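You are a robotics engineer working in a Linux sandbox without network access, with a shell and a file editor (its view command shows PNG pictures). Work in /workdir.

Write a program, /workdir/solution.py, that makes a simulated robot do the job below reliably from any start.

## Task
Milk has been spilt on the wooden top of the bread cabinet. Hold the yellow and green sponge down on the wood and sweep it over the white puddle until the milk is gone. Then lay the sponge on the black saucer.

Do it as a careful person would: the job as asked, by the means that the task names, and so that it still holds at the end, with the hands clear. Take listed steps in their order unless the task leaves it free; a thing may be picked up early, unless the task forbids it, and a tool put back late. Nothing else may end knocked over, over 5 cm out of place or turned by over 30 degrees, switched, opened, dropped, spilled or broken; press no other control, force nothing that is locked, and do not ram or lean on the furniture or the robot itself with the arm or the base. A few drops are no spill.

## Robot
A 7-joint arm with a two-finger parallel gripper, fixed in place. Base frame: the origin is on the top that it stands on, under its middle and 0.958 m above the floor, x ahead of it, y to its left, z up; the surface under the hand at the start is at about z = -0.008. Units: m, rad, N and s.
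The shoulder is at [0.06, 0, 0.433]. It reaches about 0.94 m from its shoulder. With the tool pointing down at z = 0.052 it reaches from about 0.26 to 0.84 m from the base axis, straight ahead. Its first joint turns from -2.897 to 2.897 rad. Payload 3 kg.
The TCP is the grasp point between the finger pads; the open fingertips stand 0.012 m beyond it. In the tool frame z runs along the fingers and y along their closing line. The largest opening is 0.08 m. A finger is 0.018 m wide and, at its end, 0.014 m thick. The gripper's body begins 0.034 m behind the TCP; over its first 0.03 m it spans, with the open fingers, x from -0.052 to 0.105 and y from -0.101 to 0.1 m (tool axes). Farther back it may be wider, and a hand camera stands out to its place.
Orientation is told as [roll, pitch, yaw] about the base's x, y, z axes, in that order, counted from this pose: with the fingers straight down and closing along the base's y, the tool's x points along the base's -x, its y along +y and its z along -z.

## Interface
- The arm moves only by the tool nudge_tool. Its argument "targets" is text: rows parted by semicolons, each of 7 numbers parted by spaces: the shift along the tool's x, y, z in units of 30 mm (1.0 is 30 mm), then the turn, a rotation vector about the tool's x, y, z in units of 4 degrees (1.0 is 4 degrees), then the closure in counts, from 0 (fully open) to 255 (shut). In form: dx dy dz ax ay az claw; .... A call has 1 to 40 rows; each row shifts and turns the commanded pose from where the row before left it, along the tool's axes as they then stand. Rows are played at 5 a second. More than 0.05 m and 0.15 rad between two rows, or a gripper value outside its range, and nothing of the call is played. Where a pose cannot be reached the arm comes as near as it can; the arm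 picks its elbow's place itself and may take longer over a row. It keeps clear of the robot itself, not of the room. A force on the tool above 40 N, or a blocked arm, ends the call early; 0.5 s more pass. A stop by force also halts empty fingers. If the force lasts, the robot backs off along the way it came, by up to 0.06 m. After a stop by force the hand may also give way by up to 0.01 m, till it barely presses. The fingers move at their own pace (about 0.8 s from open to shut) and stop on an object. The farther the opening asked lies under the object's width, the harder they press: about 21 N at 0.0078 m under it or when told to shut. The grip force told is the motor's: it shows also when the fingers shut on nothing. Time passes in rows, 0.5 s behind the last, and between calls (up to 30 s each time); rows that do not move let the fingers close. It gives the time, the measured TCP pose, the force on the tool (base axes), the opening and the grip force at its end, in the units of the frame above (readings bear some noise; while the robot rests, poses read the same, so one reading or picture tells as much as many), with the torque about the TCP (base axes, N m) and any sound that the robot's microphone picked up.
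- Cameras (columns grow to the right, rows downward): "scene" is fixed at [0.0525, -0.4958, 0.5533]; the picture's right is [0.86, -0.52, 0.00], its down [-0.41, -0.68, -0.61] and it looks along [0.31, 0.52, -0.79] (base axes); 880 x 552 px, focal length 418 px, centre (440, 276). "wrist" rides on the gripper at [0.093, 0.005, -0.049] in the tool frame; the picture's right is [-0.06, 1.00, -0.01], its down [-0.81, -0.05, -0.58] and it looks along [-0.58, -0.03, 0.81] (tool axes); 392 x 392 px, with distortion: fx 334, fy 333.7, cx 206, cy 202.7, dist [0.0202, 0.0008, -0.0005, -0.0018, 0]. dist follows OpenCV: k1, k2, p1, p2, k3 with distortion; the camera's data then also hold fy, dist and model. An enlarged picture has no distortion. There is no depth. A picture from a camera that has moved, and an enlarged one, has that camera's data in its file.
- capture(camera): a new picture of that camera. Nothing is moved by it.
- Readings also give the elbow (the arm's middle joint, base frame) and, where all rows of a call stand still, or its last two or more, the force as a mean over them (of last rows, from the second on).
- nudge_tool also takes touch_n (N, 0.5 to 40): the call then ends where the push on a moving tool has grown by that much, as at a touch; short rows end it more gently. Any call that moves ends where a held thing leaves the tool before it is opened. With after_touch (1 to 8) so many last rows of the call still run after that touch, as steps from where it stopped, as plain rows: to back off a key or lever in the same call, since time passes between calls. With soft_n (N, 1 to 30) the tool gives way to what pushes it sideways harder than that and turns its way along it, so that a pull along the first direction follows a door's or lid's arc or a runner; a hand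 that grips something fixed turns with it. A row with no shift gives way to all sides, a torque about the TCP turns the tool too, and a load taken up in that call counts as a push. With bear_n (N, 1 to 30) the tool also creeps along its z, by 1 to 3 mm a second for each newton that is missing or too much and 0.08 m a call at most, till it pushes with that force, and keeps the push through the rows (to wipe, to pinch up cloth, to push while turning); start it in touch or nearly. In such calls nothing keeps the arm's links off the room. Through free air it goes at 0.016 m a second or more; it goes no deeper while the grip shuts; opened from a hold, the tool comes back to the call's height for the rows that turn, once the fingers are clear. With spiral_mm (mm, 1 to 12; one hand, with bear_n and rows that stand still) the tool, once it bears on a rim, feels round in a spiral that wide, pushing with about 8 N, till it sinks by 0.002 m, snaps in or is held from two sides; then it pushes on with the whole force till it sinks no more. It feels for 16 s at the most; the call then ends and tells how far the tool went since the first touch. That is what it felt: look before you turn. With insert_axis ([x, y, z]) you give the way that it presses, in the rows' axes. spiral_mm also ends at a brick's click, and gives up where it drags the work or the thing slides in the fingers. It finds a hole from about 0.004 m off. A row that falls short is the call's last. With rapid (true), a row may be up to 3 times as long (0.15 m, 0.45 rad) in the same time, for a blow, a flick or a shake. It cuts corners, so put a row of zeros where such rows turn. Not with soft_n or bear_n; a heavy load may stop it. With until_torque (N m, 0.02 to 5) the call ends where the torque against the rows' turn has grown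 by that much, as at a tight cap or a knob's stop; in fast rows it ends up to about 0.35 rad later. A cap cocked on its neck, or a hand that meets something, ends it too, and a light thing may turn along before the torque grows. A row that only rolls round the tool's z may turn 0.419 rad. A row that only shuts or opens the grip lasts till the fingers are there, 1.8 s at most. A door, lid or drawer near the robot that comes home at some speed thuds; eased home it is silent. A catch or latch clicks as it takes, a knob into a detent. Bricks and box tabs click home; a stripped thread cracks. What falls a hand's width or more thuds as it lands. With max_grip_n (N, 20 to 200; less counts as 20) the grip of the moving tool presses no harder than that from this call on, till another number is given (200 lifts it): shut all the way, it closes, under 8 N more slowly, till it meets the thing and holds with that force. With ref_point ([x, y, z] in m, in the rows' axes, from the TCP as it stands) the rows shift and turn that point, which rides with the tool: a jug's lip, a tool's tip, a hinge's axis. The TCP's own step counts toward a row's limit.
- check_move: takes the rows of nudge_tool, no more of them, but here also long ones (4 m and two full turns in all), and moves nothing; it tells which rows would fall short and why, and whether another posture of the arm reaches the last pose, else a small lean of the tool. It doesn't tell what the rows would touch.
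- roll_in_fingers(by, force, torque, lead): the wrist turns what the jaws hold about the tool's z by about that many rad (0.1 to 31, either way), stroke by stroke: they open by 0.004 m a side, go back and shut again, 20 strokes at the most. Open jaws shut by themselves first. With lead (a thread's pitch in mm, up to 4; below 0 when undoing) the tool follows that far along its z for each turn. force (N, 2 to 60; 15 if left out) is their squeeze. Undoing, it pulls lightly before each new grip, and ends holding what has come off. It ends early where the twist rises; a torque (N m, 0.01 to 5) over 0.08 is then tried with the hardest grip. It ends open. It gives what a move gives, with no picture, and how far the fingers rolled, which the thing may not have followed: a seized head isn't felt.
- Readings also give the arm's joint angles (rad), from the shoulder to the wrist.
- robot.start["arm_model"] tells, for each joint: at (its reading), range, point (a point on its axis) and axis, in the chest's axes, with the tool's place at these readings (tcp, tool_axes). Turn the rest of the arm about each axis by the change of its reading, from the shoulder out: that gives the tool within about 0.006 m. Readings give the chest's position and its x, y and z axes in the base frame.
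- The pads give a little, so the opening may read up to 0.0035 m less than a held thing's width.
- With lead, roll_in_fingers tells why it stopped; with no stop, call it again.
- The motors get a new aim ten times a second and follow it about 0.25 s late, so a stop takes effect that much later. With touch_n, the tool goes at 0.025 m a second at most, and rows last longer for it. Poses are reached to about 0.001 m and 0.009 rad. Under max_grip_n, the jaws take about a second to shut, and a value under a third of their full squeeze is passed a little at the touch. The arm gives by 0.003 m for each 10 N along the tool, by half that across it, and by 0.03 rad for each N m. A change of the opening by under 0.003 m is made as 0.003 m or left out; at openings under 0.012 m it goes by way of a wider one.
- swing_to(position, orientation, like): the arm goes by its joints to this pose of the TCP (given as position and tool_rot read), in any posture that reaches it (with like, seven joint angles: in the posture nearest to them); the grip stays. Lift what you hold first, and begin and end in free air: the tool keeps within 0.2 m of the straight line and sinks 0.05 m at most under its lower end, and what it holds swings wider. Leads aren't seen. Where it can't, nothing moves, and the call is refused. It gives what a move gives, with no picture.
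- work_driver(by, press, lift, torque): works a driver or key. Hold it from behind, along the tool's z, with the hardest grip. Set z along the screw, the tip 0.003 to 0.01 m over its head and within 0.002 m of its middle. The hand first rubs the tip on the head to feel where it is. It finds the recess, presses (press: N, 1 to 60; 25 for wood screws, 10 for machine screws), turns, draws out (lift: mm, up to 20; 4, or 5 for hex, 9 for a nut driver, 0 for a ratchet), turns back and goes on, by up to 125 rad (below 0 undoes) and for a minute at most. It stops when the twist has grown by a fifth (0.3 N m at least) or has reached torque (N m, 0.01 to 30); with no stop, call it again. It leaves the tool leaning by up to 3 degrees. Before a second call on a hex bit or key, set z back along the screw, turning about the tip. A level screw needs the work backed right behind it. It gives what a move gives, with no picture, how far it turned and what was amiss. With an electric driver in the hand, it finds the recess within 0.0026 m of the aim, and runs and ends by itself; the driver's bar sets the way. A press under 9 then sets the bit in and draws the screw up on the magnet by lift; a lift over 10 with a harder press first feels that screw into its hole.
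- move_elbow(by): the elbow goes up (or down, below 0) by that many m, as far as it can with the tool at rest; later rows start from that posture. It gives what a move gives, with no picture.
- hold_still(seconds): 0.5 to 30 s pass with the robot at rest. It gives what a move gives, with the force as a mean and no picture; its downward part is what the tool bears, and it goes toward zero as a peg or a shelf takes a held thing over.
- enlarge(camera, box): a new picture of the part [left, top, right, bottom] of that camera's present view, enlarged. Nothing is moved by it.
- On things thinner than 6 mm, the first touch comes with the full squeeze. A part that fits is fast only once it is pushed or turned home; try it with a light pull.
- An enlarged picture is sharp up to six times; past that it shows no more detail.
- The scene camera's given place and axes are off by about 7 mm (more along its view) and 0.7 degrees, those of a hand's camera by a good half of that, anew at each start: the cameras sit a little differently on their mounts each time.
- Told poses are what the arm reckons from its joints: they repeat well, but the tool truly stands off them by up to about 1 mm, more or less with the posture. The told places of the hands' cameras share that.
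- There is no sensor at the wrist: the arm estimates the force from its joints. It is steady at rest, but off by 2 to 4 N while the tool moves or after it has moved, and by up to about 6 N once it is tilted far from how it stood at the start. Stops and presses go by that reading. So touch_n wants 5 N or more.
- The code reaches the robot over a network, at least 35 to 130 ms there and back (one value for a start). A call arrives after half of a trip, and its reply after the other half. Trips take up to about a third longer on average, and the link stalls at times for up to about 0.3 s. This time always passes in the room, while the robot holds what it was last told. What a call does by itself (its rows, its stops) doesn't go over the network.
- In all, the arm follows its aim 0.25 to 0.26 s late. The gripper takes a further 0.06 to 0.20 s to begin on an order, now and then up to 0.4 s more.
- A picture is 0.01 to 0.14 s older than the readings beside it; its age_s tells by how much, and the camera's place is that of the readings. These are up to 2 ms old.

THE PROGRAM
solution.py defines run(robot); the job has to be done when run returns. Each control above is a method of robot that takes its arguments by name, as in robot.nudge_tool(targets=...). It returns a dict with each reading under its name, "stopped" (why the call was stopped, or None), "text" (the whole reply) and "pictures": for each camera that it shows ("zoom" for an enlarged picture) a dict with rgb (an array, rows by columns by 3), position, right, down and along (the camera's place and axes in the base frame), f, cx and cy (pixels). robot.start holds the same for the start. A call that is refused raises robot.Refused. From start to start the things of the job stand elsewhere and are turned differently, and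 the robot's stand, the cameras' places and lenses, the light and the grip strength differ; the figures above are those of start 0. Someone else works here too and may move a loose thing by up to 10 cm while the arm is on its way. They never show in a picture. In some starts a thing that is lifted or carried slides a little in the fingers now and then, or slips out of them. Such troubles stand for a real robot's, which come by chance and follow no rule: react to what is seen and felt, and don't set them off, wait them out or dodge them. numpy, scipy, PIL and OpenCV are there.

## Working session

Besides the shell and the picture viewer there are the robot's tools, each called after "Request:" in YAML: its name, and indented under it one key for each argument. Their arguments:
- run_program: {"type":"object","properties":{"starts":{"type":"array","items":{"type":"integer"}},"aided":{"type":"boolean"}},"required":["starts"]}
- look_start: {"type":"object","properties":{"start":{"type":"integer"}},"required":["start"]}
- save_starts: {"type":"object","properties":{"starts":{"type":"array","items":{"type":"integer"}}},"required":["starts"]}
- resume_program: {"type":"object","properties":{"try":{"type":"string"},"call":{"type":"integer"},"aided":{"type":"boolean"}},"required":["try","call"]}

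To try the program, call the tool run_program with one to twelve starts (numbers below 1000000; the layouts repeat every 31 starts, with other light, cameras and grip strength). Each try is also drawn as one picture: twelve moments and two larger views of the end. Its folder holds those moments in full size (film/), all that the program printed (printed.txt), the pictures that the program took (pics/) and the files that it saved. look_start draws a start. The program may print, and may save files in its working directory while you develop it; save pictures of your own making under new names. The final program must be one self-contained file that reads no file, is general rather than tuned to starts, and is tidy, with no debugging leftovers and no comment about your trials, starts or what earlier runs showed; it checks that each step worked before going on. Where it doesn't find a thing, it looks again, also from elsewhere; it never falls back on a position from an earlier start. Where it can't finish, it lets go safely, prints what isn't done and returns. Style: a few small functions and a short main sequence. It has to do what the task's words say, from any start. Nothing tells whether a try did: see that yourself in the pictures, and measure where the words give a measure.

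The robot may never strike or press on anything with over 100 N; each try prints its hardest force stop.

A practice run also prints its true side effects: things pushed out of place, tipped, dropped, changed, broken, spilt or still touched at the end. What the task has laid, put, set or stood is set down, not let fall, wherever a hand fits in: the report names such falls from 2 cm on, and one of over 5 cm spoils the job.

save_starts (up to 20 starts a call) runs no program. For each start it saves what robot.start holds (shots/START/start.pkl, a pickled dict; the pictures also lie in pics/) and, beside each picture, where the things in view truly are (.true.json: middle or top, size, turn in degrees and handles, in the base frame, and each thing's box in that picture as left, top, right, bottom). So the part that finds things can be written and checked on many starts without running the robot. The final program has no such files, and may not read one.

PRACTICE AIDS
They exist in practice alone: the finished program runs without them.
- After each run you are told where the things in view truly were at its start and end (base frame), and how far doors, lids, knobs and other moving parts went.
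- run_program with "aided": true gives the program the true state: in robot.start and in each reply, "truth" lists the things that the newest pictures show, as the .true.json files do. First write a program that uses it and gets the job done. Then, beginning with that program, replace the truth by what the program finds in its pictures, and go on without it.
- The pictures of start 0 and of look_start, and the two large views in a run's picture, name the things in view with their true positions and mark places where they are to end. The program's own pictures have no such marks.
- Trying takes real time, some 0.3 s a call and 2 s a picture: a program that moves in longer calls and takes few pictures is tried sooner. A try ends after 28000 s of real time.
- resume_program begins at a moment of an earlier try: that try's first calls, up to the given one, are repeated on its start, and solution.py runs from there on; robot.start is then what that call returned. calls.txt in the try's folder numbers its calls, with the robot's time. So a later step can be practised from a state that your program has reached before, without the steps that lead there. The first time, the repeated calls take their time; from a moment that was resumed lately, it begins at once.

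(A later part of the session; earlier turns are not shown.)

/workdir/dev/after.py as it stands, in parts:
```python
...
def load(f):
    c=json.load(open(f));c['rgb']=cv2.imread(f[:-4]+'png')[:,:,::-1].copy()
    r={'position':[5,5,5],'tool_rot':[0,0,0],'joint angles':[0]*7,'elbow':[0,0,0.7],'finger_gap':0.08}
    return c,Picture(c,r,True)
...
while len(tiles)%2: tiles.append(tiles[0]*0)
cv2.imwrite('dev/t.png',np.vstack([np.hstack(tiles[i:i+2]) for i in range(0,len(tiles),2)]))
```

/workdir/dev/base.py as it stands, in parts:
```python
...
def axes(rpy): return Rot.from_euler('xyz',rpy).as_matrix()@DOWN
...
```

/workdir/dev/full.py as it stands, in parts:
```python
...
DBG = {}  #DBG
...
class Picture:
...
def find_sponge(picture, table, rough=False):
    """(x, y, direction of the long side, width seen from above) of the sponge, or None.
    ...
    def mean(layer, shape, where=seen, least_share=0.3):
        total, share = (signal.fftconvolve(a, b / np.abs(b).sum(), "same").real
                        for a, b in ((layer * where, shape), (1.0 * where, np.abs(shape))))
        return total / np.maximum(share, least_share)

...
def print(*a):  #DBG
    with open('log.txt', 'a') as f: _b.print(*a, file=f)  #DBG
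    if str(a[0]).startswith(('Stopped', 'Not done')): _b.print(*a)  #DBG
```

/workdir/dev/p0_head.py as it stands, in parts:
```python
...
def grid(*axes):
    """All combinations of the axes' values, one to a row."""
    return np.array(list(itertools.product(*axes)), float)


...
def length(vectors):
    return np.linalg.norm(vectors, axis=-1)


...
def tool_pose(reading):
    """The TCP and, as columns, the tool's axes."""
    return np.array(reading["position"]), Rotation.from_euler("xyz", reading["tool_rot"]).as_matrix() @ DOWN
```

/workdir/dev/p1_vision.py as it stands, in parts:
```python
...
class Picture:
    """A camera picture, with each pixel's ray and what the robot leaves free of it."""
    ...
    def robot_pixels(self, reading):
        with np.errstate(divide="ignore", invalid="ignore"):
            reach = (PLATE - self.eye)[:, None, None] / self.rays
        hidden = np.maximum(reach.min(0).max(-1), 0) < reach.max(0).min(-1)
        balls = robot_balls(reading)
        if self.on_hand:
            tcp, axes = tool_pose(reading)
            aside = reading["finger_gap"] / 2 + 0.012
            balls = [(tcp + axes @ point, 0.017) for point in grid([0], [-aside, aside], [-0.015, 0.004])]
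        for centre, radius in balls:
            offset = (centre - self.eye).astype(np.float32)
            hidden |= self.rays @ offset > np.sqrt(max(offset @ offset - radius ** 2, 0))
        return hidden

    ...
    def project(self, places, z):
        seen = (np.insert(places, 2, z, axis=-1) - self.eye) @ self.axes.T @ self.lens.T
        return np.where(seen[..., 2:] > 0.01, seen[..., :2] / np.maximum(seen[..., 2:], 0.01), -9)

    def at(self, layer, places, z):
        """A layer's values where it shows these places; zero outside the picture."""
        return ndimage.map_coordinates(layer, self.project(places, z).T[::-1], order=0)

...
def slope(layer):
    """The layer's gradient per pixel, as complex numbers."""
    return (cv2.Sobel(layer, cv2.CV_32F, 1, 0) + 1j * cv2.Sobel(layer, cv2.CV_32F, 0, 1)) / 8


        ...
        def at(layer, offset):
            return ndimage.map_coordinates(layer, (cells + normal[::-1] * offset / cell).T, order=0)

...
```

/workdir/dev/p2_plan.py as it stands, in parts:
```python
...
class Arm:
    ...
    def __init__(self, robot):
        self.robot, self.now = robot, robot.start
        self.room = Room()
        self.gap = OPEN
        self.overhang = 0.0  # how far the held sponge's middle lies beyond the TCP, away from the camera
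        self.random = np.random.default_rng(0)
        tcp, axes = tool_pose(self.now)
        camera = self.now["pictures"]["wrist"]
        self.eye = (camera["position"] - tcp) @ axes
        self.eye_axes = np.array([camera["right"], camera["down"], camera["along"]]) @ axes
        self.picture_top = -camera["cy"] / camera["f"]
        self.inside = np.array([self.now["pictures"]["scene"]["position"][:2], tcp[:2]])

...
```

```bash
cd /workdir; ls shots | tr '\n' ' '; ls shots/941921 shots/941921/pics; cat shots/941921/pics/*scene.true.json | head -c 2500; echo; cat dev/tst.py | head -60; cat dev/build.sh; cat dev/pickonly.sh; cat dev/drags.py
```

```text
0 1 10 100 101 102 103 104 105 106 107 107756 108 109 11 110 111 112 12 122758 128857 13 138372 14 149625 15 156359 16 17 18 186706 19 2 20 21 22 221213 227680 229886 23 24 247568 25 26 27 28 29 297278 3 30 31 316477 32 33 332067 34 35 36 37 374567 38 39 4 40 404173 406046 41 41196 42 427890 428873 43 434315 44 443607 45 46 462055 47 48 486371 49 5 50 50422 518562 52168 53452 547455 552356 562838 568556 572222 577473 583046 583327 589318 593867 595101 595296 597905 6 62 62025 626775 63 63121 64 640432 643705 65 652085 65940 66 664325 67 68 69 695881 7 70 71 72 73 74 74061 75 76 76689 77 78 79 8 80 81 832126 837367 843019 875146 9 90424 927204 93 94 941921 95 95234 96 960468 965547 965777 965955 97 98 98730 99 shots/941921:
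pics
start.pkl

shots/941921/pics:
000_scene.json
000_scene.png
000_scene.true.json
000_wrist.json
000_wrist.png
000_wrist.true.json
{"time_s": 0.0, "things": [{"name": "sponge", "centre": [0.015, -0.216, 0.01], "corners": [[0.058, -0.248, -0.003], [0.028, -0.164, -0.003], [-0.028, -0.184, -0.003], [0.002, -0.269, 0.011]], "top_z": 0.026, "box": [214, 448, 292, 526]}, {"name": "saucer", "centre": [0.223, 0.153, 0.005], "size": [0.144, 0.144, 0.021], "yaw": -55.0, "tilt": 0, "foot_top_z": [-0.006, 0.015], "box": [276, 299, 334, 334]}, {"name": "bread roll", "centre": [0.594, -0.5, 0.021], "corners": [[0.605, -0.543, 0.016], [0.638, -0.488, 0.015], [0.582, -0.459, 0.01], [0.55, -0.514, 0.014]], "top_z": 0.052, "box": [613, 388, 667, 438]}, {"name": "roll basket", "centre": [0.654, -0.5, 0.029], "size": [0.26, 0.19, 0.07], "yaw": 0.0, "tilt": 0, "foot_top_z": [-0.006, 0.064], "box": [574, 326, 748, 478]}]}
exec(open('dev/data.py').read())
exec(open('dev/p2_plan.py').read());exec(open('dev/p3_task.py').read())
TR={k:truth(k) for k in range(31)}
class Rb: pass
for i in sorted((int(x) for x in os.listdir('shots') if int(x)>int(sys.argv[1])),key=lambda i:(i%31,i)):
    r=Rb();r.start=d=pickle.load(open(f'shots/{i}/start.pkl','rb'));a=Arm(r);glance(a);R=a.room
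    def e(n):
        v=getattr(R,n)
        if v is None: return ' --'
        t=PUD[i%31] if n=='puddle' else TR[i%31][n]['centre'][:2]
        return '%3d'%(1000*length(middle(v)-t))
    q=np.array(d['joint angles'])
    print(i%31,i,'az %.2f r %.2f spin %.2f'%tuple(a.stance[[0,1,3]]),'q3 %.1f'%q[2],'firm %.3f'%R.clearance(a.stance)[0],'wall %4.0f %.3f'%(np.degrees(np.arctan2(*R.wall()[0][::-1])),R.wall()[1]) if R.walls else 'nowall         ',*map(e,FINDERS),flush=True)
cd /workdir; (cat dev/p0_head.py; echo "DBG = {}  #DBG"; cat dev/p1_vision.py dev/p2_plan.py dev/p3_task.py; cat <<'F'
import builtins as _b  #DBG
def print(*a):  #DBG
    with open('log.txt', 'a') as f: _b.print(*a, file=f)  #DBG
    if str(a[0]).startswith(('Stopped', 'Not done')): _b.print(*a)  #DBG
F
) > dev/full.py
if [ "$1" = final ]; then grep -v '#DBG' dev/full.py > solution.py; else cp dev/full.py solution.py; fi
python3 -m py_compile solution.py
cd /workdir; sh dev/build.sh; cat >> solution.py <<'F'
def wipe(arm,milk): raise Unfinished('picked')
def withdraw(arm): pass
F
import glob,re,sys,numpy as np
np.set_printoptions(precision=3,suppress=True,linewidth=200)
num=lambda s:np.array(re.findall(r'-?\d+\.?\d*',s),float)
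P=lambda s:np.array([0.06+s[1]*np.cos(s[0]),s[1]*np.sin(s[0])])
wrap=lambda a,p=2*np.pi:(a+p/2)%p-p/2
for f in sorted(glob.glob('runs/%s*/log.txt'%(sys.argv[1] if len(sys.argv)>1 else '0'))):
    L=open(f).read().split('\n')
    for i,l in enumerate(L):
        if l.startswith('drag'):
            a=num(l)
            if len(a)!=10: continue
            a,b=a[:5],a[5:]
            pre=[x for x in L[:i] if re.match(r'(locate sponge|hover)',x) and 'None' not in x]
            post=[x for x in L[i:] if re.match(r'locate sponge',x) and 'None' not in x]
            if not post: continue
            g=lambda x:num(x.split('->')[-1])
            s0,s1=g(pre[-1]),g(post[0]);plan=P(b)-P(a);act=s1[:2]-s0[:2]
            u=plan/max(np.linalg.norm(plan),1e-6)
            T=[x for x in L[i:i+6] if x.startswith('  t')]
            F=[num(re.search(r'F \[[^\]]*\]',x)[0]) for x in T[:2]];z=num(T[0].split('}')[1])[2]
            print(f[5:-8].ljust(13),'lean %.2f spin %5.2f twist %5.2f | way-az %5.2f way-long %5.2f | plan %2.0f turn %5.2f | got %3.0f side %3.0f turn %5.2f w %s| z %.0f'%(a[4],a[3],wrap(a[0]+a[3]-s0[2]-np.pi/2,np.pi),wrap(np.arctan2(u[1],u[0])-a[0]),wrap(np.arctan2(u[1],u[0])-s0[2],np.pi),1000*np.linalg.norm(plan),b[0]+b[3]-a[0]-a[3],1000*act@u,1000*(u[0]*act[1]-u[1]*act[0]),wrap(s1[2]-s0[2],np.pi),s1[3:],z*1000),F[0][2],'Fxy %.1f Fz %.1f'%(np.hypot(*F[1][:2]),F[1][2]))
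```

```bash
cd /workdir; cat > dev/fing.py <<'E'
import pickle,cv2,numpy as np,sys,os
exec(open('dev/p0_head.py').read()); DBG={}
exec(open('dev/p1_vision.py').read())
ims=[]
for i in [941921,486371,109,462055,0,1,2,3]:
    d=pickle.load(open(f'shots/{i}/start.pkl','rb')); c=d['pictures']['wrist']
    P=Picture(c,d,True); tcp,axes=tool_pose(d)
    maps=cv2.initUndistortRectifyMap(P.lens,np.array(c['dist'],float),None,P.lens,(392,392),cv2.CV_32FC1)
    im=cv2.remap(c['rgb'],*maps,cv2.INTER_LINEAR)[...,::-1].copy()
    im=cv2.resize(im,None,fx=2,fy=2,interpolation=cv2.INTER_CUBIC)
    for x in (-0.009,0.009):
        for y in (-0.054,-0.04,0.04,0.054):
            p=tcp+axes@[x,y,0.012]
            u=P.project(p[None,:2],p[2])[0]*2+0.5
            cv2.circle(im,tuple(int(round(v)) for v in u),3,(0,0,255) if x>0 else (0,255,0),-1)
    im=im[540:]; cv2.putText(im,str(i),(300,30),0,0.8,(0,255,255),2); ims.append(im)
    print(i,np.round((P.eye-tcp)@axes,4),c['f'],c['cx'],c['cy'])
cv2.imwrite('dev/t.png',np.vstack([np.hstack(ims[k:k+2]) for k in range(0,8,2)]))
E
python3 dev/fing.py
```

```text
941921 [ 0.0883 -0.0044 -0.051 ] 317.2 197.7 195.0
486371 [ 0.0853 -0.0021 -0.0487] 316.7 196.1 197.3
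109 [ 0.0949 -0.0057 -0.0507] 365.0 203.8 193.4
462055 [ 0.0835 -0.0047 -0.0465] 315.3 198.3 198.7
0 [ 0.0933  0.0058 -0.049 ] 334.0 206.0 202.7
1 [ 0.0863  0.0059 -0.0465] 311.3 207.1 188.4
2 [ 0.0897 -0.0046 -0.0465] 297.0 196.5 190.9
3 [ 0.0914  0.005  -0.0498] 348.1 204.0 198.4
```

View /workdir/dev/t.png

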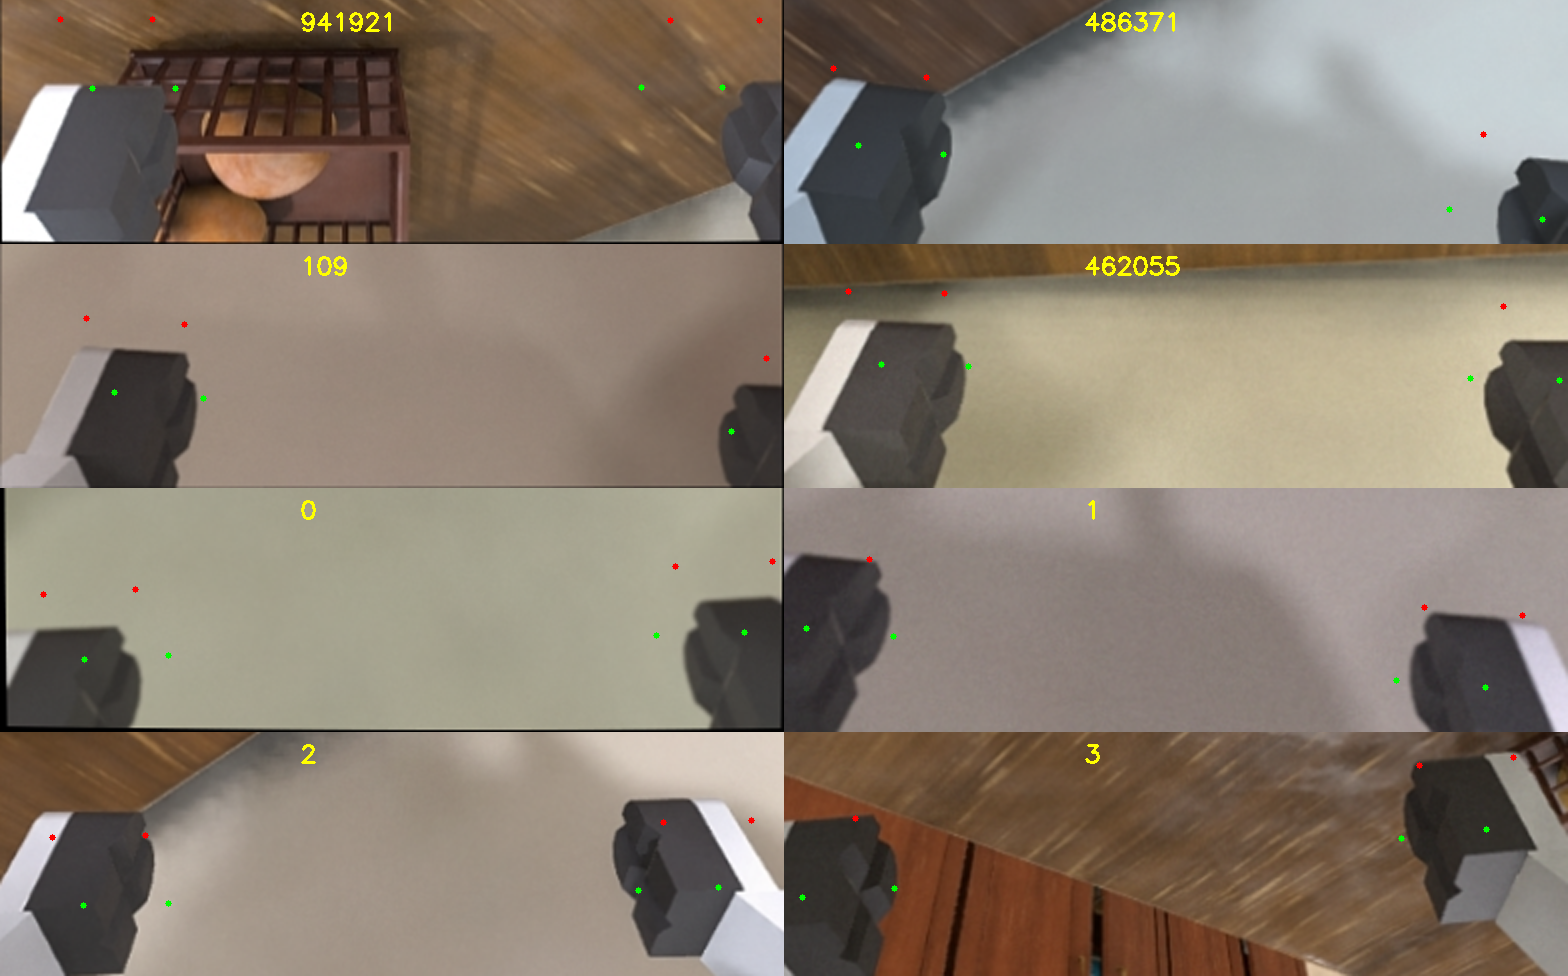

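```bash
cd /workdir; sh dev/build.sh final; cp solution.py dev/final_b.py; mkdir -p dev/src_b; cp dev/p[0-3]_*.py dev/src_b/; cat > solution.py <<'E'
import pickle
def run(robot):
    out=[]
    for gap in (0.036,):
        robot.nudge_tool(targets="; ".join([f"0 0 0 0 0 0 {255*(1-gap/0.08):.4f}"]*3))
        now=robot.hold_still(seconds=0.5)
        out.append((now,robot.capture(camera='wrist')['pictures']['wrist']))
    s=dict(robot.start); cam=s.pop('pictures')['wrist']
    out.append((s,cam))
    pickle.dump(out,open('fing.pkl','wb'))
    raise RuntimeError('data only')
E
python3 - <<'E'
import json,glob,numpy as np
S=[]
for f in glob.glob('/workdir/shots/*/pics/000_scene.true.json'):
    T={t['name']:t for t in json.load(open(f))['things']}
    if 'sponge' in T and 'saucer' in T:
        c=np.array(T['sponge']['corners'])[:,:2]; s=sorted([np.linalg.norm(c[0]-c[1]),np.linalg.norm(c[1]-c[2])])
        z=T['saucer']['foot_top_z'][0]
        S.append([*s,T['sponge']['top_z']-z,T['saucer']['size'][0],z])
S=np.array(S);print(len(S));print(S.mean(0),S.std(0),S.min(0),S.max(0),sep='\n')
E
ls runs | grep -E '^04[23]' | sed 's/.*start//' | tr '\n' ','
```

```text
154
[ 0.05994829  0.08947304  0.03194805  0.144      -0.00523377]
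[4.34770148e-04 4.37299571e-04 2.21922175e-04 3.60822483e-16
 2.95593659e-03]
[ 0.05920304  0.0884138   0.031       0.144      -0.01      ]
[0.06082763 0.09024965 0.032      0.144      0.        ]
195983,462055,462626,476117,518970,571717,599781,796656,871678,873503,882522,941921,147156,190652,192225,311300,456751,486371,523098,626775,642925,808622,819705,98731,
```

Request:
run_program:
  starts: [195983,462055,462626,476117,518970,571717,599781,796656,871678,873503,882522,941921]

```text
start 195983: the program crashed; ended at 3 s after 3 calls; force stops 0; side effects: none; picture: runs/045_start195983/film.png
truly, at the start (base frame, m): sponge middle [0.231, 0.205, 0.006]; saucer middle [0.361, 0.172, 0.001], turned 168.0 degrees
truly, at the end (base frame, m): sponge middle [0.231, 0.205, 0.006]; saucer middle [0.361, 0.172, 0.001], turned 168.0 degrees
Traceback (most recent call last):
  File "solution.py", line 11, in run
    raise RuntimeError('data only')
RuntimeError: data only

start 462055: the program crashed; ended at 3 s after 3 calls; force stops 0; side effects: none; picture: runs/045_start462055/film.png
truly, at the start (base frame, m): sponge middle [0.051, -0.249, 0.008]; saucer middle [0.265, -0.03, 0.003], turned -98.0 degrees
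truly, at the end (base frame, m): sponge middle [0.051, -0.249, 0.008]; saucer middle [0.265, -0.03, 0.003], turned -98.0 degrees
Traceback (most recent call last):
  File "solution.py", line 11, in run
    raise RuntimeError('data only')
RuntimeError: data only

start 462626: the program crashed; ended at 3 s after 3 calls; force stops 0; side effects: none; picture: runs/045_start462626/film.png
truly, at the start (base frame, m): sponge middle [0.389, -0.085, 0.01]; saucer middle [0.328, 0.222, 0.005], turned 9.0 degrees
truly, at the end (base frame, m): sponge middle [0.389, -0.085, 0.01]; saucer middle [0.328, 0.222, 0.005], turned 9.0 degrees
Traceback (most recent call last):
  File "solution.py", line 11, in run
    raise RuntimeError('data only')
RuntimeError: data only

start 476117: the program crashed; ended at 3 s after 3 calls; force stops 0; side effects: none; picture: runs/045_start476117/film.png
truly, at the start (base frame, m): sponge middle [0.068, -0.232, 0.014]; saucer middle [0.263, -0.332, 0.009], turned -149.0 degrees
truly, at the end (base frame, m): sponge middle [0.068, -0.232, 0.014]; saucer middle [0.263, -0.332, 0.009], turned -149.0 degrees
Traceback (most recent call last):
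  File "solution.py", line 11, in run
    raise RuntimeError('data only')
RuntimeError: data only

start 518970: the program crashed; ended at 3 s after 3 calls; force stops 0; side effects: none; picture: runs/045_start518970/film.png
truly, at the start (base frame, m): sponge middle [0.294, 0.144, 0.008]; saucer middle [0.267, -0.322, 0.003], turned 20.0 degrees
truly, at the end (base frame, m): sponge middle [0.294, 0.144, 0.008]; saucer middle [0.267, -0.322, 0.003], turned 20.0 degrees
Traceback (most recent call last):
  File "solution.py", line 11, in run
    raise RuntimeError('data only')
RuntimeError: data only

start 571717: the program crashed; ended at 3 s after 3 calls; force stops 0; side effects: none; picture: runs/045_start571717/film.png
truly, at the start (base frame, m): sponge middle [0.076, 0.311, 0.012]; saucer middle [0.429, 0.351, 0.006], turned -148.0 degrees
truly, at the end (base frame, m): sponge middle [0.076, 0.311, 0.012]; saucer middle [0.429, 0.351, 0.006], turned -148.0 degrees
Traceback (most recent call last):
  File "solution.py", line 11, in run
    raise RuntimeError('data only')
RuntimeError: data only

start 599781: the program crashed; ended at 3 s after 3 calls; force stops 0; side effects: none; picture: runs/045_start599781/film.png
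truly, at the start (base frame, m): sponge middle [0.207, -0.12, 0.015]; saucer middle [0.385, -0.163, 0.009], turned 72.0 degrees
truly, at the end (base frame, m): sponge middle [0.207, -0.12, 0.015]; saucer middle [0.385, -0.163, 0.009], turned 72.0 degrees
Traceback (most recent call last):
  File "solution.py", line 11, in run
    raise RuntimeError('data only')
RuntimeError: data only

start 796656: the program crashed; ended at 3 s after 3 calls; force stops 0; side effects: none; picture: runs/045_start796656/film.png
truly, at the start (base frame, m): sponge middle [0.206, 0.223, 0.01]; saucer middle [0.392, 0.332, 0.004], turned -93.0 degrees
truly, at the end (base frame, m): sponge middle [0.206, 0.223, 0.01]; saucer middle [0.392, 0.332, 0.004], turned -93.0 degrees
Traceback (most recent call last):
  File "solution.py", line 11, in run
    raise RuntimeError('data only')
RuntimeError: data only

start 871678: the program crashed; ended at 3 s after 3 calls; force stops 0; side effects: none; picture: runs/045_start871678/film.png
truly, at the start (base frame, m): sponge middle [0.011, -0.2, 0.015]; saucer middle [0.455, 0.076, 0.009], turned -43.0 degrees; bread roll middle [0.748, -0.096, 0.026]; roll basket middle [0.808, -0.101, 0.033], turned -5.0 degrees
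truly, at the end (base frame, m): sponge middle [0.011, -0.2, 0.015]; saucer middle [0.455, 0.076, 0.009], turned -43.0 degrees; bread roll middle [0.748, -0.096, 0.026]; roll basket middle [0.808, -0.101, 0.033], turned -5.0 degrees
Traceback (most recent call last):
  File "solution.py", line 11, in run
    raise RuntimeError('data only')
RuntimeError: data only

start 873503: the program crashed; ended at 3 s after 3 calls; force stops 0; side effects: none; picture: runs/045_start873503/film.png
truly, at the start (base frame, m): sponge middle [0.037, -0.191, 0.015]; saucer middle [0.304, -0.111, 0.009], turned 56.0 degrees
truly, at the end (base frame, m): sponge middle [0.037, -0.191, 0.015]; saucer middle [0.304, -0.111, 0.009], turned 56.0 degrees
Traceback (most recent call last):
  File "solution.py", line 11, in run
    raise RuntimeError('data only')
RuntimeError: data only

start 882522: the program crashed; ended at 3 s after 3 calls; force stops 0; side effects: none; picture: runs/045_start882522/film.png
truly, at the start (base frame, m): sponge middle [0.233, 0.374, 0.009]; saucer middle [0.403, 0.391, 0.003], turned 90.0 degrees
truly, at the end (base frame, m): sponge middle [0.233, 0.374, 0.009]; saucer middle [0.403, 0.391, 0.003], turned 90.0 degrees
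Traceback (most recent call last):
  File "solution.py", line 11, in run
    raise RuntimeError('data only')
RuntimeError: data only

start 941921: the program crashed; ended at 3 s after 3 calls; force stops 0; side effects: none; picture: runs/045_start941921/film.png
truly, at the start (base frame, m): sponge middle [0.015, -0.216, 0.01]; saucer middle [0.223, 0.153, 0.005], turned -55.0 degrees; bread roll middle [0.594, -0.5, 0.021]; roll basket middle [0.654, -0.5, 0.029], turned 0.0 degrees
truly, at the end (base frame, m): sponge middle [0.015, -0.216, 0.01]; saucer middle [0.223, 0.153, 0.005], turned -55.0 degrees; bread roll middle [0.594, -0.5, 0.021]; roll basket middle [0.654, -0.5, 0.029], turned 0.0 degrees
Traceback (most recent call last):
  File "solution.py", line 11, in run
    raise RuntimeError('data only')
RuntimeError: data only
```

Request:
run_program:
  starts: [147156,190652,192225,311300,456751,486371,523098,626775,642925,808622,819705,98731]

```text
start 147156: the program crashed; ended at 3 s after 3 calls; force stops 0; side effects: none; picture: runs/046_start147156/film.png
truly, at the start (base frame, m): sponge middle [0.294, 0.144, 0.008]; saucer middle [0.267, -0.322, 0.003], turned 20.0 degrees
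truly, at the end (base frame, m): sponge middle [0.294, 0.144, 0.008]; saucer middle [0.267, -0.322, 0.003], turned 20.0 degrees
Traceback (most recent call last):
  File "solution.py", line 11, in run
    raise RuntimeError('data only')
RuntimeError: data only

start 190652: the program crashed; ended at 3 s after 3 calls; force stops 0; side effects: none; picture: runs/046_start190652/film.png
truly, at the start (base frame, m): sponge middle [0.044, 0.294, 0.009]; saucer middle [0.304, 0.137, 0.004], turned -20.0 degrees
truly, at the end (base frame, m): sponge middle [0.044, 0.294, 0.009]; saucer middle [0.304, 0.137, 0.004], turned -20.0 degrees
Traceback (most recent call last):
  File "solution.py", line 11, in run
    raise RuntimeError('data only')
RuntimeError: data only

start 192225: the program crashed; ended at 3 s after 3 calls; force stops 0; side effects: none; picture: runs/046_start192225/film.png
truly, at the start (base frame, m): sponge middle [0.008, 0.294, 0.013]; saucer middle [0.358, 0.262, 0.008], turned 171.0 degrees
truly, at the end (base frame, m): sponge middle [0.008, 0.294, 0.013]; saucer middle [0.358, 0.262, 0.008], turned 171.0 degrees
Traceback (most recent call last):
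  File "solution.py", line 11, in run
    raise RuntimeError('data only')
RuntimeError: data only

start 311300: the program crashed; ended at 3 s after 3 calls; force stops 0; side effects: none; picture: runs/046_start311300/film.png
truly, at the start (base frame, m): sponge middle [0.028, -0.304, 0.011]; saucer middle [0.309, 0.011, 0.005], turned -16.0 degrees; bread roll middle [0.169, -0.701, 0.022]
truly, at the end (base frame, m): sponge middle [0.028, -0.304, 0.011]; saucer middle [0.309, 0.011, 0.005], turned -16.0 degrees; bread roll middle [0.169, -0.701, 0.022]
Traceback (most recent call last):
  File "solution.py", line 11, in run
    raise RuntimeError('data only')
RuntimeError: data only

start 456751: the program crashed; ended at 3 s after 3 calls; force stops 0; side effects: none; picture: runs/046_start456751/film.png
truly, at the start (base frame, m): sponge middle [0.017, 0.31, 0.01]; saucer middle [0.222, 0.24, 0.005], turned -118.0 degrees
truly, at the end (base frame, m): sponge middle [0.017, 0.31, 0.01]; saucer middle [0.222, 0.24, 0.005], turned -118.0 degrees
Traceback (most recent call last):
  File "solution.py", line 11, in run
    raise RuntimeError('data only')
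RuntimeError: data only

start 486371: the program crashed; ended at 3 s after 3 calls; force stops 0; side effects: none; picture: runs/046_start486371/film.png
truly, at the start (base frame, m): sponge middle [0.022, -0.195, 0.015]; saucer middle [0.44, 0.009, 0.01], turned 16.0 degrees
truly, at the end (base frame, m): sponge middle [0.022, -0.195, 0.015]; saucer middle [0.44, 0.009, 0.01], turned 16.0 degrees
Traceback (most recent call last):
  File "solution.py", line 11, in run
    raise RuntimeError('data only')
RuntimeError: data only

start 523098: the program crashed; ended at 3 s after 3 calls; force stops 0; side effects: none; picture: runs/046_start523098/film.png
truly, at the start (base frame, m): sponge middle [0.333, -0.013, 0.009]; saucer middle [0.322, 0.281, 0.004], turned -64.0 degrees; bread roll middle [0.825, 0.171, 0.02]
truly, at the end (base frame, m): sponge middle [0.333, -0.013, 0.009]; saucer middle [0.322, 0.281, 0.004], turned -64.0 degrees; bread roll middle [0.825, 0.171, 0.02]
Traceback (most recent call last):
  File "solution.py", line 11, in run
    raise RuntimeError('data only')
RuntimeError: data only

start 626775: the program crashed; ended at 3 s after 3 calls; force stops 0; side effects: none; picture: runs/046_start626775/film.png
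truly, at the start (base frame, m): sponge middle [0.015, -0.216, 0.01]; saucer middle [0.223, 0.153, 0.005], turned -55.0 degrees
truly, at the end (base frame, m): sponge middle [0.015, -0.216, 0.01]; saucer middle [0.223, 0.153, 0.005], turned -55.0 degrees
Traceback (most recent call last):
  File "solution.py", line 11, in run
    raise RuntimeError('data only')
RuntimeError: data only

start 642925: the program crashed; ended at 3 s after 3 calls; force stops 0; side effects: none; picture: runs/046_start642925/film.png
truly, at the start (base frame, m): sponge middle [0.037, -0.191, 0.015]; saucer middle [0.304, -0.111, 0.009], turned 56.0 degrees
truly, at the end (base frame, m): sponge middle [0.037, -0.191, 0.015]; saucer middle [0.304, -0.111, 0.009], turned 56.0 degrees
Traceback (most recent call last):
  File "solution.py", line 11, in run
    raise RuntimeError('data only')
RuntimeError: data only

start 808622: the program crashed; ended at 3 s after 3 calls; force stops 0; side effects: none; picture: runs/046_start808622/film.png
truly, at the start (base frame, m): sponge middle [0.206, 0.223, 0.01]; saucer middle [0.392, 0.332, 0.004], turned -93.0 degrees
truly, at the end (base frame, m): sponge middle [0.206, 0.223, 0.01]; saucer middle [0.392, 0.332, 0.004], turned -93.0 degrees
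Traceback (most recent call last):
  File "solution.py", line 11, in run
    raise RuntimeError('data only')
RuntimeError: data only

start 819705: the program crashed; ended at 3 s after 3 calls; force stops 0; side effects: none; picture: runs/046_start819705/film.png
truly, at the start (base frame, m): sponge middle [0.261, 0.113, 0.012]; saucer middle [0.213, 0.273, 0.006], turned 150.0 degrees
truly, at the end (base frame, m): sponge middle [0.261, 0.113, 0.012]; saucer middle [0.213, 0.273, 0.006], turned 150.0 degrees
Traceback (most recent call last):
  File "solution.py", line 11, in run
    raise RuntimeError('data only')
RuntimeError: data only

start 98731: the program crashed; ended at 3 s after 3 calls; force stops 0; side effects: none; picture: runs/046_start98731/film.png
truly, at the start (base frame, m): sponge middle [0.149, -0.252, 0.006]; saucer middle [0.368, 0.053, 0.001], turned 130.0 degrees
truly, at the end (base frame, m): sponge middle [0.149, -0.252, 0.006]; saucer middle [0.368, 0.053, 0.001], turned 130.0 degrees
Traceback (most recent call last):
  File "solution.py", line 11, in run
    raise RuntimeError('data only')
RuntimeError: data only
```

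```bash
cd /workdir; sh dev/build.sh final; cat > dev/fing.py <<'E'
import pickle,cv2,numpy as np,sys,os,glob
exec(open('dev/p0_head.py').read()); DBG={}
exec(open('dev/p1_vision.py').read())
ims=[]
for f in sorted(glob.glob('runs/04[56]*/fing.pkl'))[int(sys.argv[1]):][:12]:
    d,c=pickle.load(open(f,'rb'))[0]
    P=Picture(c,d,True); tcp,axes=tool_pose(d)
    maps=cv2.initUndistortRectifyMap(P.lens,np.array(c['dist'],float),None,P.lens,(392,392),cv2.CV_32FC1)
    im=cv2.remap(c['rgb'],*maps,cv2.INTER_LINEAR)[...,::-1].copy()
    Y,Z=np.meshgrid(np.arange(-0.052,0.052,0.0002),np.arange(0.03,-0.025,-0.0002))
    p=tcp+np.dstack([0*Y+0.009,Y,Z])@axes.T
    u=P.project(p[...,:2],p[...,2]).astype(np.float32)
    im=cv2.remap(im,u,None,cv2.INTER_CUBIC)
    for y in np.arange(-0.05,0.051,0.01):
        for z in np.arange(-0.02,0.031,0.01): cv2.circle(im,(int((y+0.052)/0.0002),int((0.03-z)/0.0002)),1+2*(abs(y)+abs(z)<1e-6),(0,0,255),-1)
    cv2.putText(im,f.split('start')[1][:-9]+' %.4f'%d['finger_gap'],(10,20),0,0.6,(0,255,255),2); ims.append(im)
cv2.imwrite('dev/t.png',np.vstack([np.hstack(ims[k:k+3]) for k in range(0,12,3)]))
E
python3 dev/fing.py 0
```

```text
(no output)
```

View /workdir/dev/t.png

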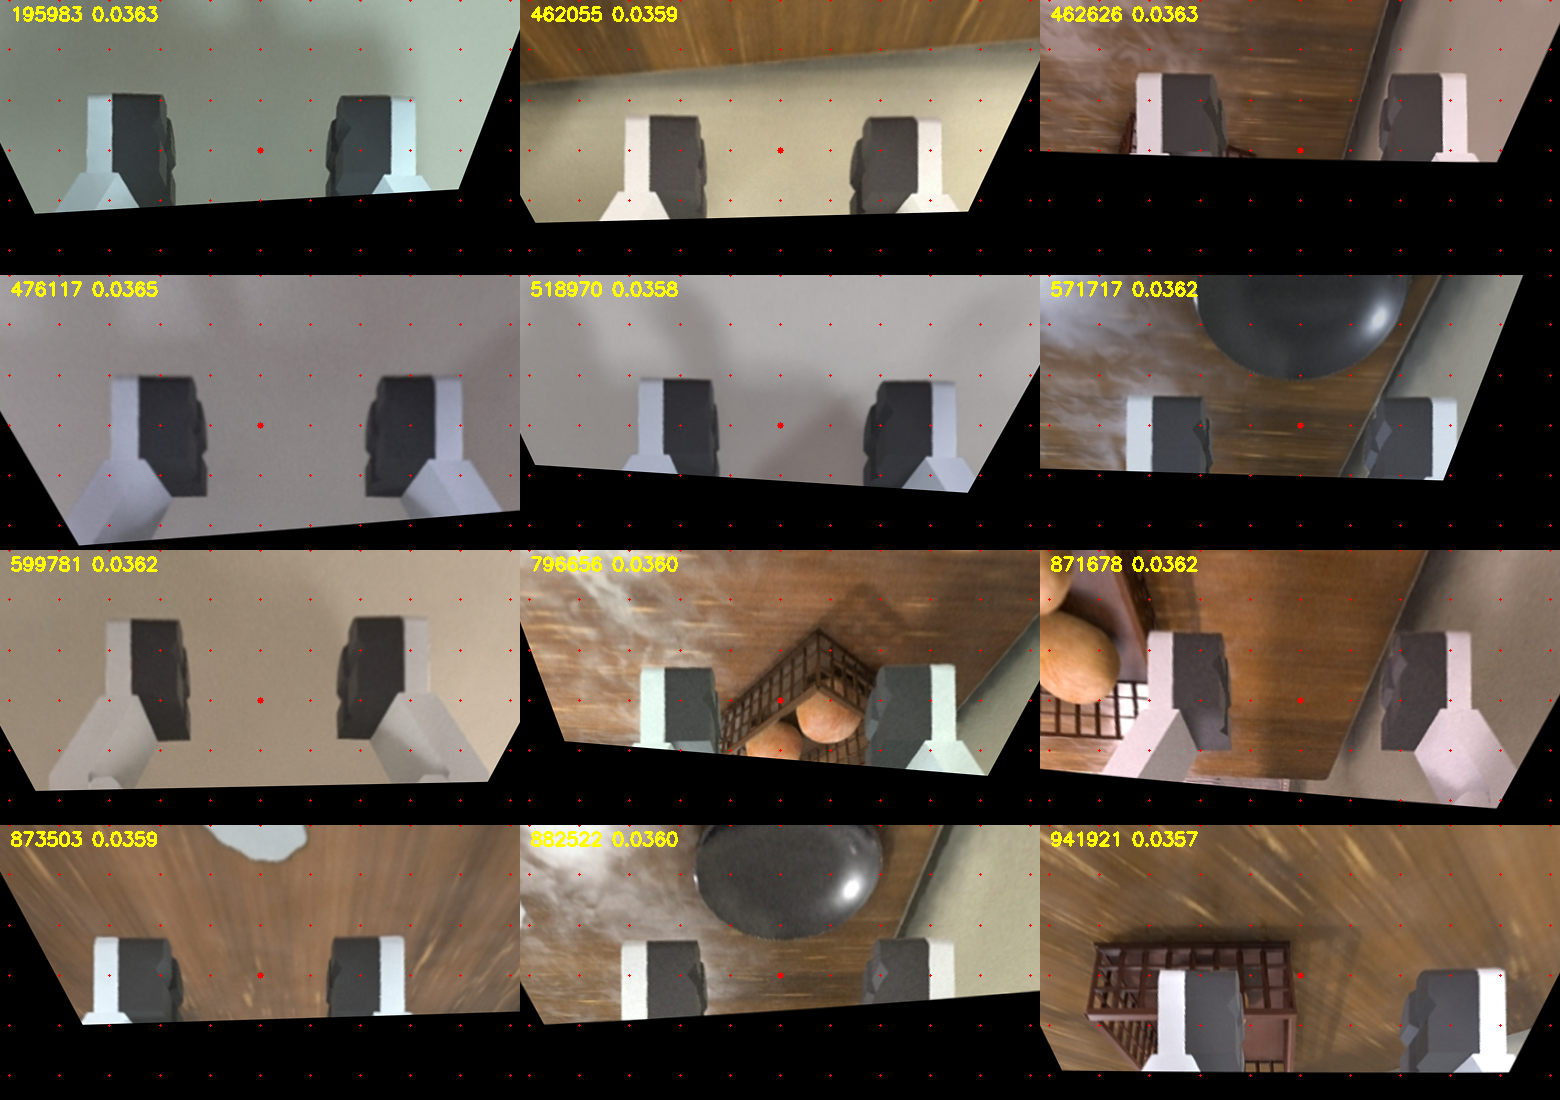

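```bash
cd /workdir; cat > dev/cal.py <<'E'
import pickle,cv2,numpy as np,sys,os,glob,time
np.set_printoptions(precision=3,suppress=True,linewidth=200)
exec(open('dev/p0_head.py').read()); DBG={}
exec(open('dev/p1_vision.py').read())
PAD,TIP=0.0105,0.010
def find_camera_shift(picture, reading):
    tcp, axes = tool_pose(reading)
    shifts = grid(*[np.linspace(-0.016, 0.016, 33)] * 3)
    edges = slope(cv2.GaussianBlur(picture.green, (0, 0), 1))
    seam, steps = reading["finger_gap"] / 2 + PAD, np.linspace(-0.011, -0.001, 8)
    scores = 1
    for side in (-1, 1):
        for layer, line in ((side * edges.real, grid([0.009], [side * seam], TIP + steps)),
                            (np.abs(edges.imag), grid([0.009], side * (seam + 0.004 + steps), [TIP]))):
            points = tcp + (line - shifts[:, None]) @ axes.T
            scores = scores * picture.at(layer.clip(0) ** 0.5, points[..., :2], points[..., 2]).mean(0)
    scores=scores**0.5
    b=scores.argmax(); far=length(shifts-shifts[b])>0.005
    return shifts[b], scores[b], scores[far].max()
if __name__=='__main__':
  R=[]
  for f in sorted(glob.glob('runs/04[56]*/fing.pkl')):
    o=[]
    for d,c in pickle.load(open(f,'rb')):
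        P=Picture(c,d,True); t=time.time(); s,a,b=find_camera_shift(P,d); o+=[*s*1000,a,b]
    R.append(o); print(f.split('start')[1][:-9].ljust(7),np.array(o),'%.2f'%(time.time()-t))
  R=np.array(R);print(R.mean(0),R.std(0))
E
python3 dev/cal.py
```

```text
195983  [ 3.     2.    -3.     0.147  0.067  9.     7.    -8.     0.073  0.039] 0.14
462055  [ 5.    -1.     0.     0.199  0.057 10.     3.    -4.     0.054  0.04 ] 0.17
462626  [  2.      0.     -7.      0.18    0.077   9.      5.    -12.      0.057   0.035] 0.13
476117  [-2.    -5.     2.     0.183  0.053 -4.    -5.     3.     0.177  0.051] 0.15
518970  [ 4.    -4.    -2.     0.21   0.06  11.     1.    -7.     0.068  0.039] 0.13
571717  [  2.      1.      3.      0.131   0.045  -8.     16.    -15.      0.013   0.009] 0.13
599781  [  4.     -2.    -10.      0.173   0.056   2.     -2.     -8.      0.163   0.053] 0.15
796656  [ 6.    -4.    -1.     0.133  0.068  4.    -4.     0.     0.053  0.052] 0.15
871678  [ 4.    -2.    -7.     0.166  0.095  2.    -2.    -5.     0.167  0.098] 0.16
873503  [ 7.     3.    -2.     0.166  0.052 16.    -3.    -8.     0.038  0.023] 0.15
882522  [ 1.    -2.     2.     0.126  0.053  0.    -2.     3.     0.122  0.068] 0.16
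941921  [-3.    -6.    11.     0.172  0.105  4.    -1.     6.     0.036  0.028] 0.13
147156  [  4.      2.     -9.      0.22    0.067   7.     -1.    -11.      0.057   0.044] 0.15
190652  [ 8.     0.    -7.     0.105  0.043  6.     0.    -6.     0.093  0.069] 0.14
192225  [-1.    -1.    -1.     0.156  0.066  9.     6.    -9.     0.06   0.037] 0.13
311300  [  7.     -6.     -4.      0.146   0.052   2.     11.    -16.      0.024   0.023] 0.15
456751  [ 0.     0.     1.     0.144  0.053 11.     7.    -6.     0.055  0.022] 0.14
486371  [-1.    -4.     1.     0.155  0.085  6.     1.    -3.     0.054  0.023] 0.14
523098  [  7.     -2.     -4.      0.149   0.036  16.     -8.    -16.      0.021   0.007] 0.13
626775  [10.     0.    -3.     0.103  0.06   9.    -1.    -2.     0.124  0.042] 0.13
642925  [ 2.    -3.    -7.     0.182  0.059  1.    -3.    -6.     0.166  0.054] 0.13
808622  [ 6.     1.    -1.     0.116  0.041 10.    -2.    -4.     0.057  0.052] 0.14
819705  [  1.      0.      0.      0.114   0.06   16.    -11.    -11.      0.018   0.009] 0.14
98731   [  3.     -2.     -2.      0.105   0.084  16.     -2.    -12.      0.015   0.013] 0.13
[ 3.292 -1.458 -2.083  0.153  0.062  6.833  0.417 -6.542  0.074  0.039] [3.285 2.449 4.462 0.032 0.017 6.176 5.809 5.752 0.051 0.021]
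```

```bash
cd /workdir; cat > dev/cal2.py <<'E'
__name__='x'
exec(open('dev/cal.py').read())
import json
PAD,TIP=0.0092,0.0095
T={195983:[0.231,0.205,0.006,0.361,0.172],462055:[0.051,-0.249,0.008,0.265,-0.03],462626:[0.389,-0.085,0.01,0.328,0.222],476117:[0.068,-0.232,0.014,0.263,-0.332],518970:[0.294,0.144,0.008,0.267,-0.322],571717:[0.076,0.311,0.012,0.429,0.351],599781:[0.207,-0.12,0.015,0.385,-0.163],796656:[0.206,0.223,0.01,0.392,0.332],871678:[0.011,-0.2,0.015,0.455,0.076],873503:[0.037,-0.191,0.015,0.304,-0.111],882522:[0.233,0.374,0.009,0.403,0.391],941921:[0.015,-0.216,0.01,0.223,0.153],
147156:[0.294,0.144,0.008,0.267,-0.322],190652:[0.044,0.294,0.009,0.304,0.137],192225:[0.008,0.294,0.013,0.358,0.262],311300:[0.028,-0.304,0.011,0.309,0.011],456751:[0.017,0.31,0.01,0.222,0.24],486371:[0.022,-0.195,0.015,0.44,0.009],523098:[0.333,-0.013,0.009,0.322,0.281],626775:[0.015,-0.216,0.01,0.223,0.153],642925:[0.037,-0.191,0.015,0.304,-0.111],808622:[0.206,0.223,0.01,0.392,0.332],819705:[0.261,0.113,0.012,0.213,0.273],98731:[0.149,-0.252,0.006,0.368,0.053]}
E=[];S=[]
for k,t in T.items():
    d,c=pickle.load(open(glob.glob(f'runs/04[56]_start{k}/fing.pkl')[0],'rb'))[0]
    s,a,b=find_camera_shift(Picture(c,d,True),d);S.append(s)
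    run=glob.glob(f'runs/04[23]_start{k}')[0]
    looks=[json.loads(l) for l in open(run+'/looks.txt')]
    pics=sorted(f for f in glob.glob(run+'/pics/*.png') if '/000_' not in f)
    n=0
    for f,(name,pos,rd,hz,tb) in zip(pics,looks):
        if rd['finger_gap']<0.07: break
        if name!='wrist': continue
        cam=json.load(open(f[:-4]+'.json'));cam['rgb']=cv2.imread(f)[...,::-1].copy()
        tcp,axes=tool_pose(rd);o=[]
        if length(tcp[:2]-t[:2])>0.1 or tcp[2]>0.16: continue
        for sh in (0*s,s):
            c2=dict(cam);c2['position']=np.array(cam['position'])+axes@sh
            DBG.clear();r=find_sponge(Picture(c2,rd,True),t[2]-0.016)
            if r is None: break
            z=min(DBG['sponge'],key=lambda v:length(np.array(v[1:3])-r[:2]))
            o+=[*(np.r_[r[:2]-t[:2],0]@axes)[:2]*1000,z[4]*1000,z[5]*1000]
        else:
            E.append(o);print(str(k).ljust(7),s*1000,'z %.2f'%tcp[2],np.round(o,0))
E=np.array(E);E=E[np.abs(E[:,4:6]).max(1)<20];print(E.mean(0),E.std(0));print(np.mean(S,0)*1000,np.std(S,0)*1000)
E
python3 dev/cal2.py
```

```text
195983  [-1.  2. -1.] z 0.11 [ 1. -0. 97. 66. -1.  1. 97. 66.]
462055  [ 1. -1.  2.] z 0.13 [-2.  1. 95. 64.  0. -0. 94. 64.]
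462055  [ 1. -1.  2.] z 0.06 [ -6.   1. 102.  68.  -2.  -0. 100.  66.]
462626  [-2.  0. -4.] z 0.13 [ 5. -0. 91. 62.  0. -1. 94. 64.]
462626  [-2.  0. -4.] z 0.06 [ 6.  0. 94. 63.  6.  0. 82. 65.]
476117  [-6. -5.  4.] z 0.10 [ -0.   7. 100.  68.  -2.   1.  96.  65.]
476117  [-6. -5.  4.] z 0.06 [16.  5. 84. 56. -3.  0. 98. 66.]
518970  [ 1. -4.  0.] z 0.11 [-2.  4. 95. 65. -1.  0. 95. 65.]
518970  [ 1. -4.  0.] z 0.06 [ 1.  4. 90. 66.  2.  0. 90. 66.]
571717  [-2.  2.  5.] z 0.11 [ -3.  -1. 100.  67.  -1.   2.  96.  65.]
571717  [-2.  2.  5.] z 0.06 [-1. -1. 97. 70.  3.  1. 91. 66.]
599781  [ 0. -1. -7.] z 0.12 [ 3.  1. 90. 60.  0. -0. 93. 63.]
796656  [ 2. -4.  1.] z 0.11 [-3.  3. 96. 67. -0. -1. 95. 66.]
796656  [ 2. -4.  1.] z 0.06 [-4.  4. 98. 66. -1.  0. 97. 65.]
871678  [ 0. -2. -4.] z 0.11 [ 2.  1. 91. 62. -1. -0. 94. 64.]
871678  [ 0. -2. -4.] z 0.06 [ 6.  1. 93. 62.  0. -1. 98. 65.]
873503  [3. 2. 0.] z 0.10 [-2. -2. 95. 64. -0.  0. 96. 64.]
882522  [-4. -1.  5.] z 0.12 [-1.  1. 97. 66. -1. -0. 94. 64.]
882522  [-4. -1.  5.] z 0.06 [ -4.   2. 103.  69.  -2.   1.  98.  65.]
941921  [-6. -6. 12.] z 0.11 [ 3.  2. 92. 63. -1.  0. 94. 65.]
147156  [ 0.  2. -6.] z 0.11 [ 4. -1. 91. 62. -1.  1. 95. 65.]
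147156  [ 0.  2. -6.] z 0.06 [ 8. -1. 87. 62.  2.  1. 93. 66.]
147156  [ 0.  2. -6.] z 0.06 [ 4. -1. 96. 62.  9.  1. 79. 65.]
190652  [ 4.  0. -5.] z 0.13 [-2. -1. 92. 63. -2. -1. 94. 65.]
190652  [ 4.  0. -5.] z 0.06 [ 7. -0. 79. 61.  6. -0. 83. 65.]
192225  [-5. -1.  2.] z 0.11 [ 2.  1. 97. 66. -1. -0. 95. 65.]
311300  [ 3. -6. -1.] z 0.12 [-3.  5. 92. 63. -1. -1. 93. 63.]
311300  [ 3. -6. -1.] z 0.06 [-1.  7. 97. 64.  0.  1. 98. 65.]
311300  [ 3. -6. -1.] z 0.06 [-2.  6. 97. 64. -0.  0. 98. 65.]
456751  [-4.  0.  3.] z 0.12 [ 0. -1. 98. 66. -2. -2. 96. 65.]
456751  [-4.  0.  3.] z 0.06 [ -1.  -0. 102.  68.  -2.  -0.  99.  66.]
456751  [-4.  0.  3.] z 0.06 [  0.  -0. 100.  67.  -0.  -0.  96.  65.]
486371  [-4. -4.  3.] z 0.12 [ 2.  4. 97. 65. -0.  0. 95. 64.]
523098  [ 4. -2. -2.] z 0.13 [-5.  2. 95. 64. -2. -0. 96. 65.]
626775  [ 7.  0. -1.] z 0.11 [-6.  1. 94. 64. -1.  1. 95. 65.]
642925  [-2. -3. -4.] z 0.13 [ 3.  3. 92. 63. -1.  0. 93. 64.]
808622  [3. 1. 1.] z 0.11 [-3. -2. 96. 66.  0. -1. 96. 66.]
808622  [3. 1. 1.] z 0.06 [ -4.  -1. 100.  66.  -0.   0.  99.  65.]
819705  [-2.  0.  2.] z 0.11 [ 1. -0. 97. 66. -0. -1. 96. 65.]
819705  [-2.  0.  2.] z 0.06 [ 3. -1. 91. 67.  4. -1. 89. 65.]
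98731   [-1. -2.  0.] z 0.11 [ 0.  2. 95. 65. -1. -0. 95. 64.]
98731   [-1. -2.  0.] z 0.06 [-1.  2. 97. 65. -2.  0. 97. 65.]
98731   [-1. -2.  0.] z 0.06 [ -2.   2. 100.  66.  -3.  -0. 100.  66.]
[ 0.419  1.39  94.932 64.67  -0.055  0.063 94.483 64.952] [4.171 2.355 4.643 2.6   2.371 0.698 4.251 0.878]
[-0.458 -1.375  0.208] [3.366 2.429 4.113]
```

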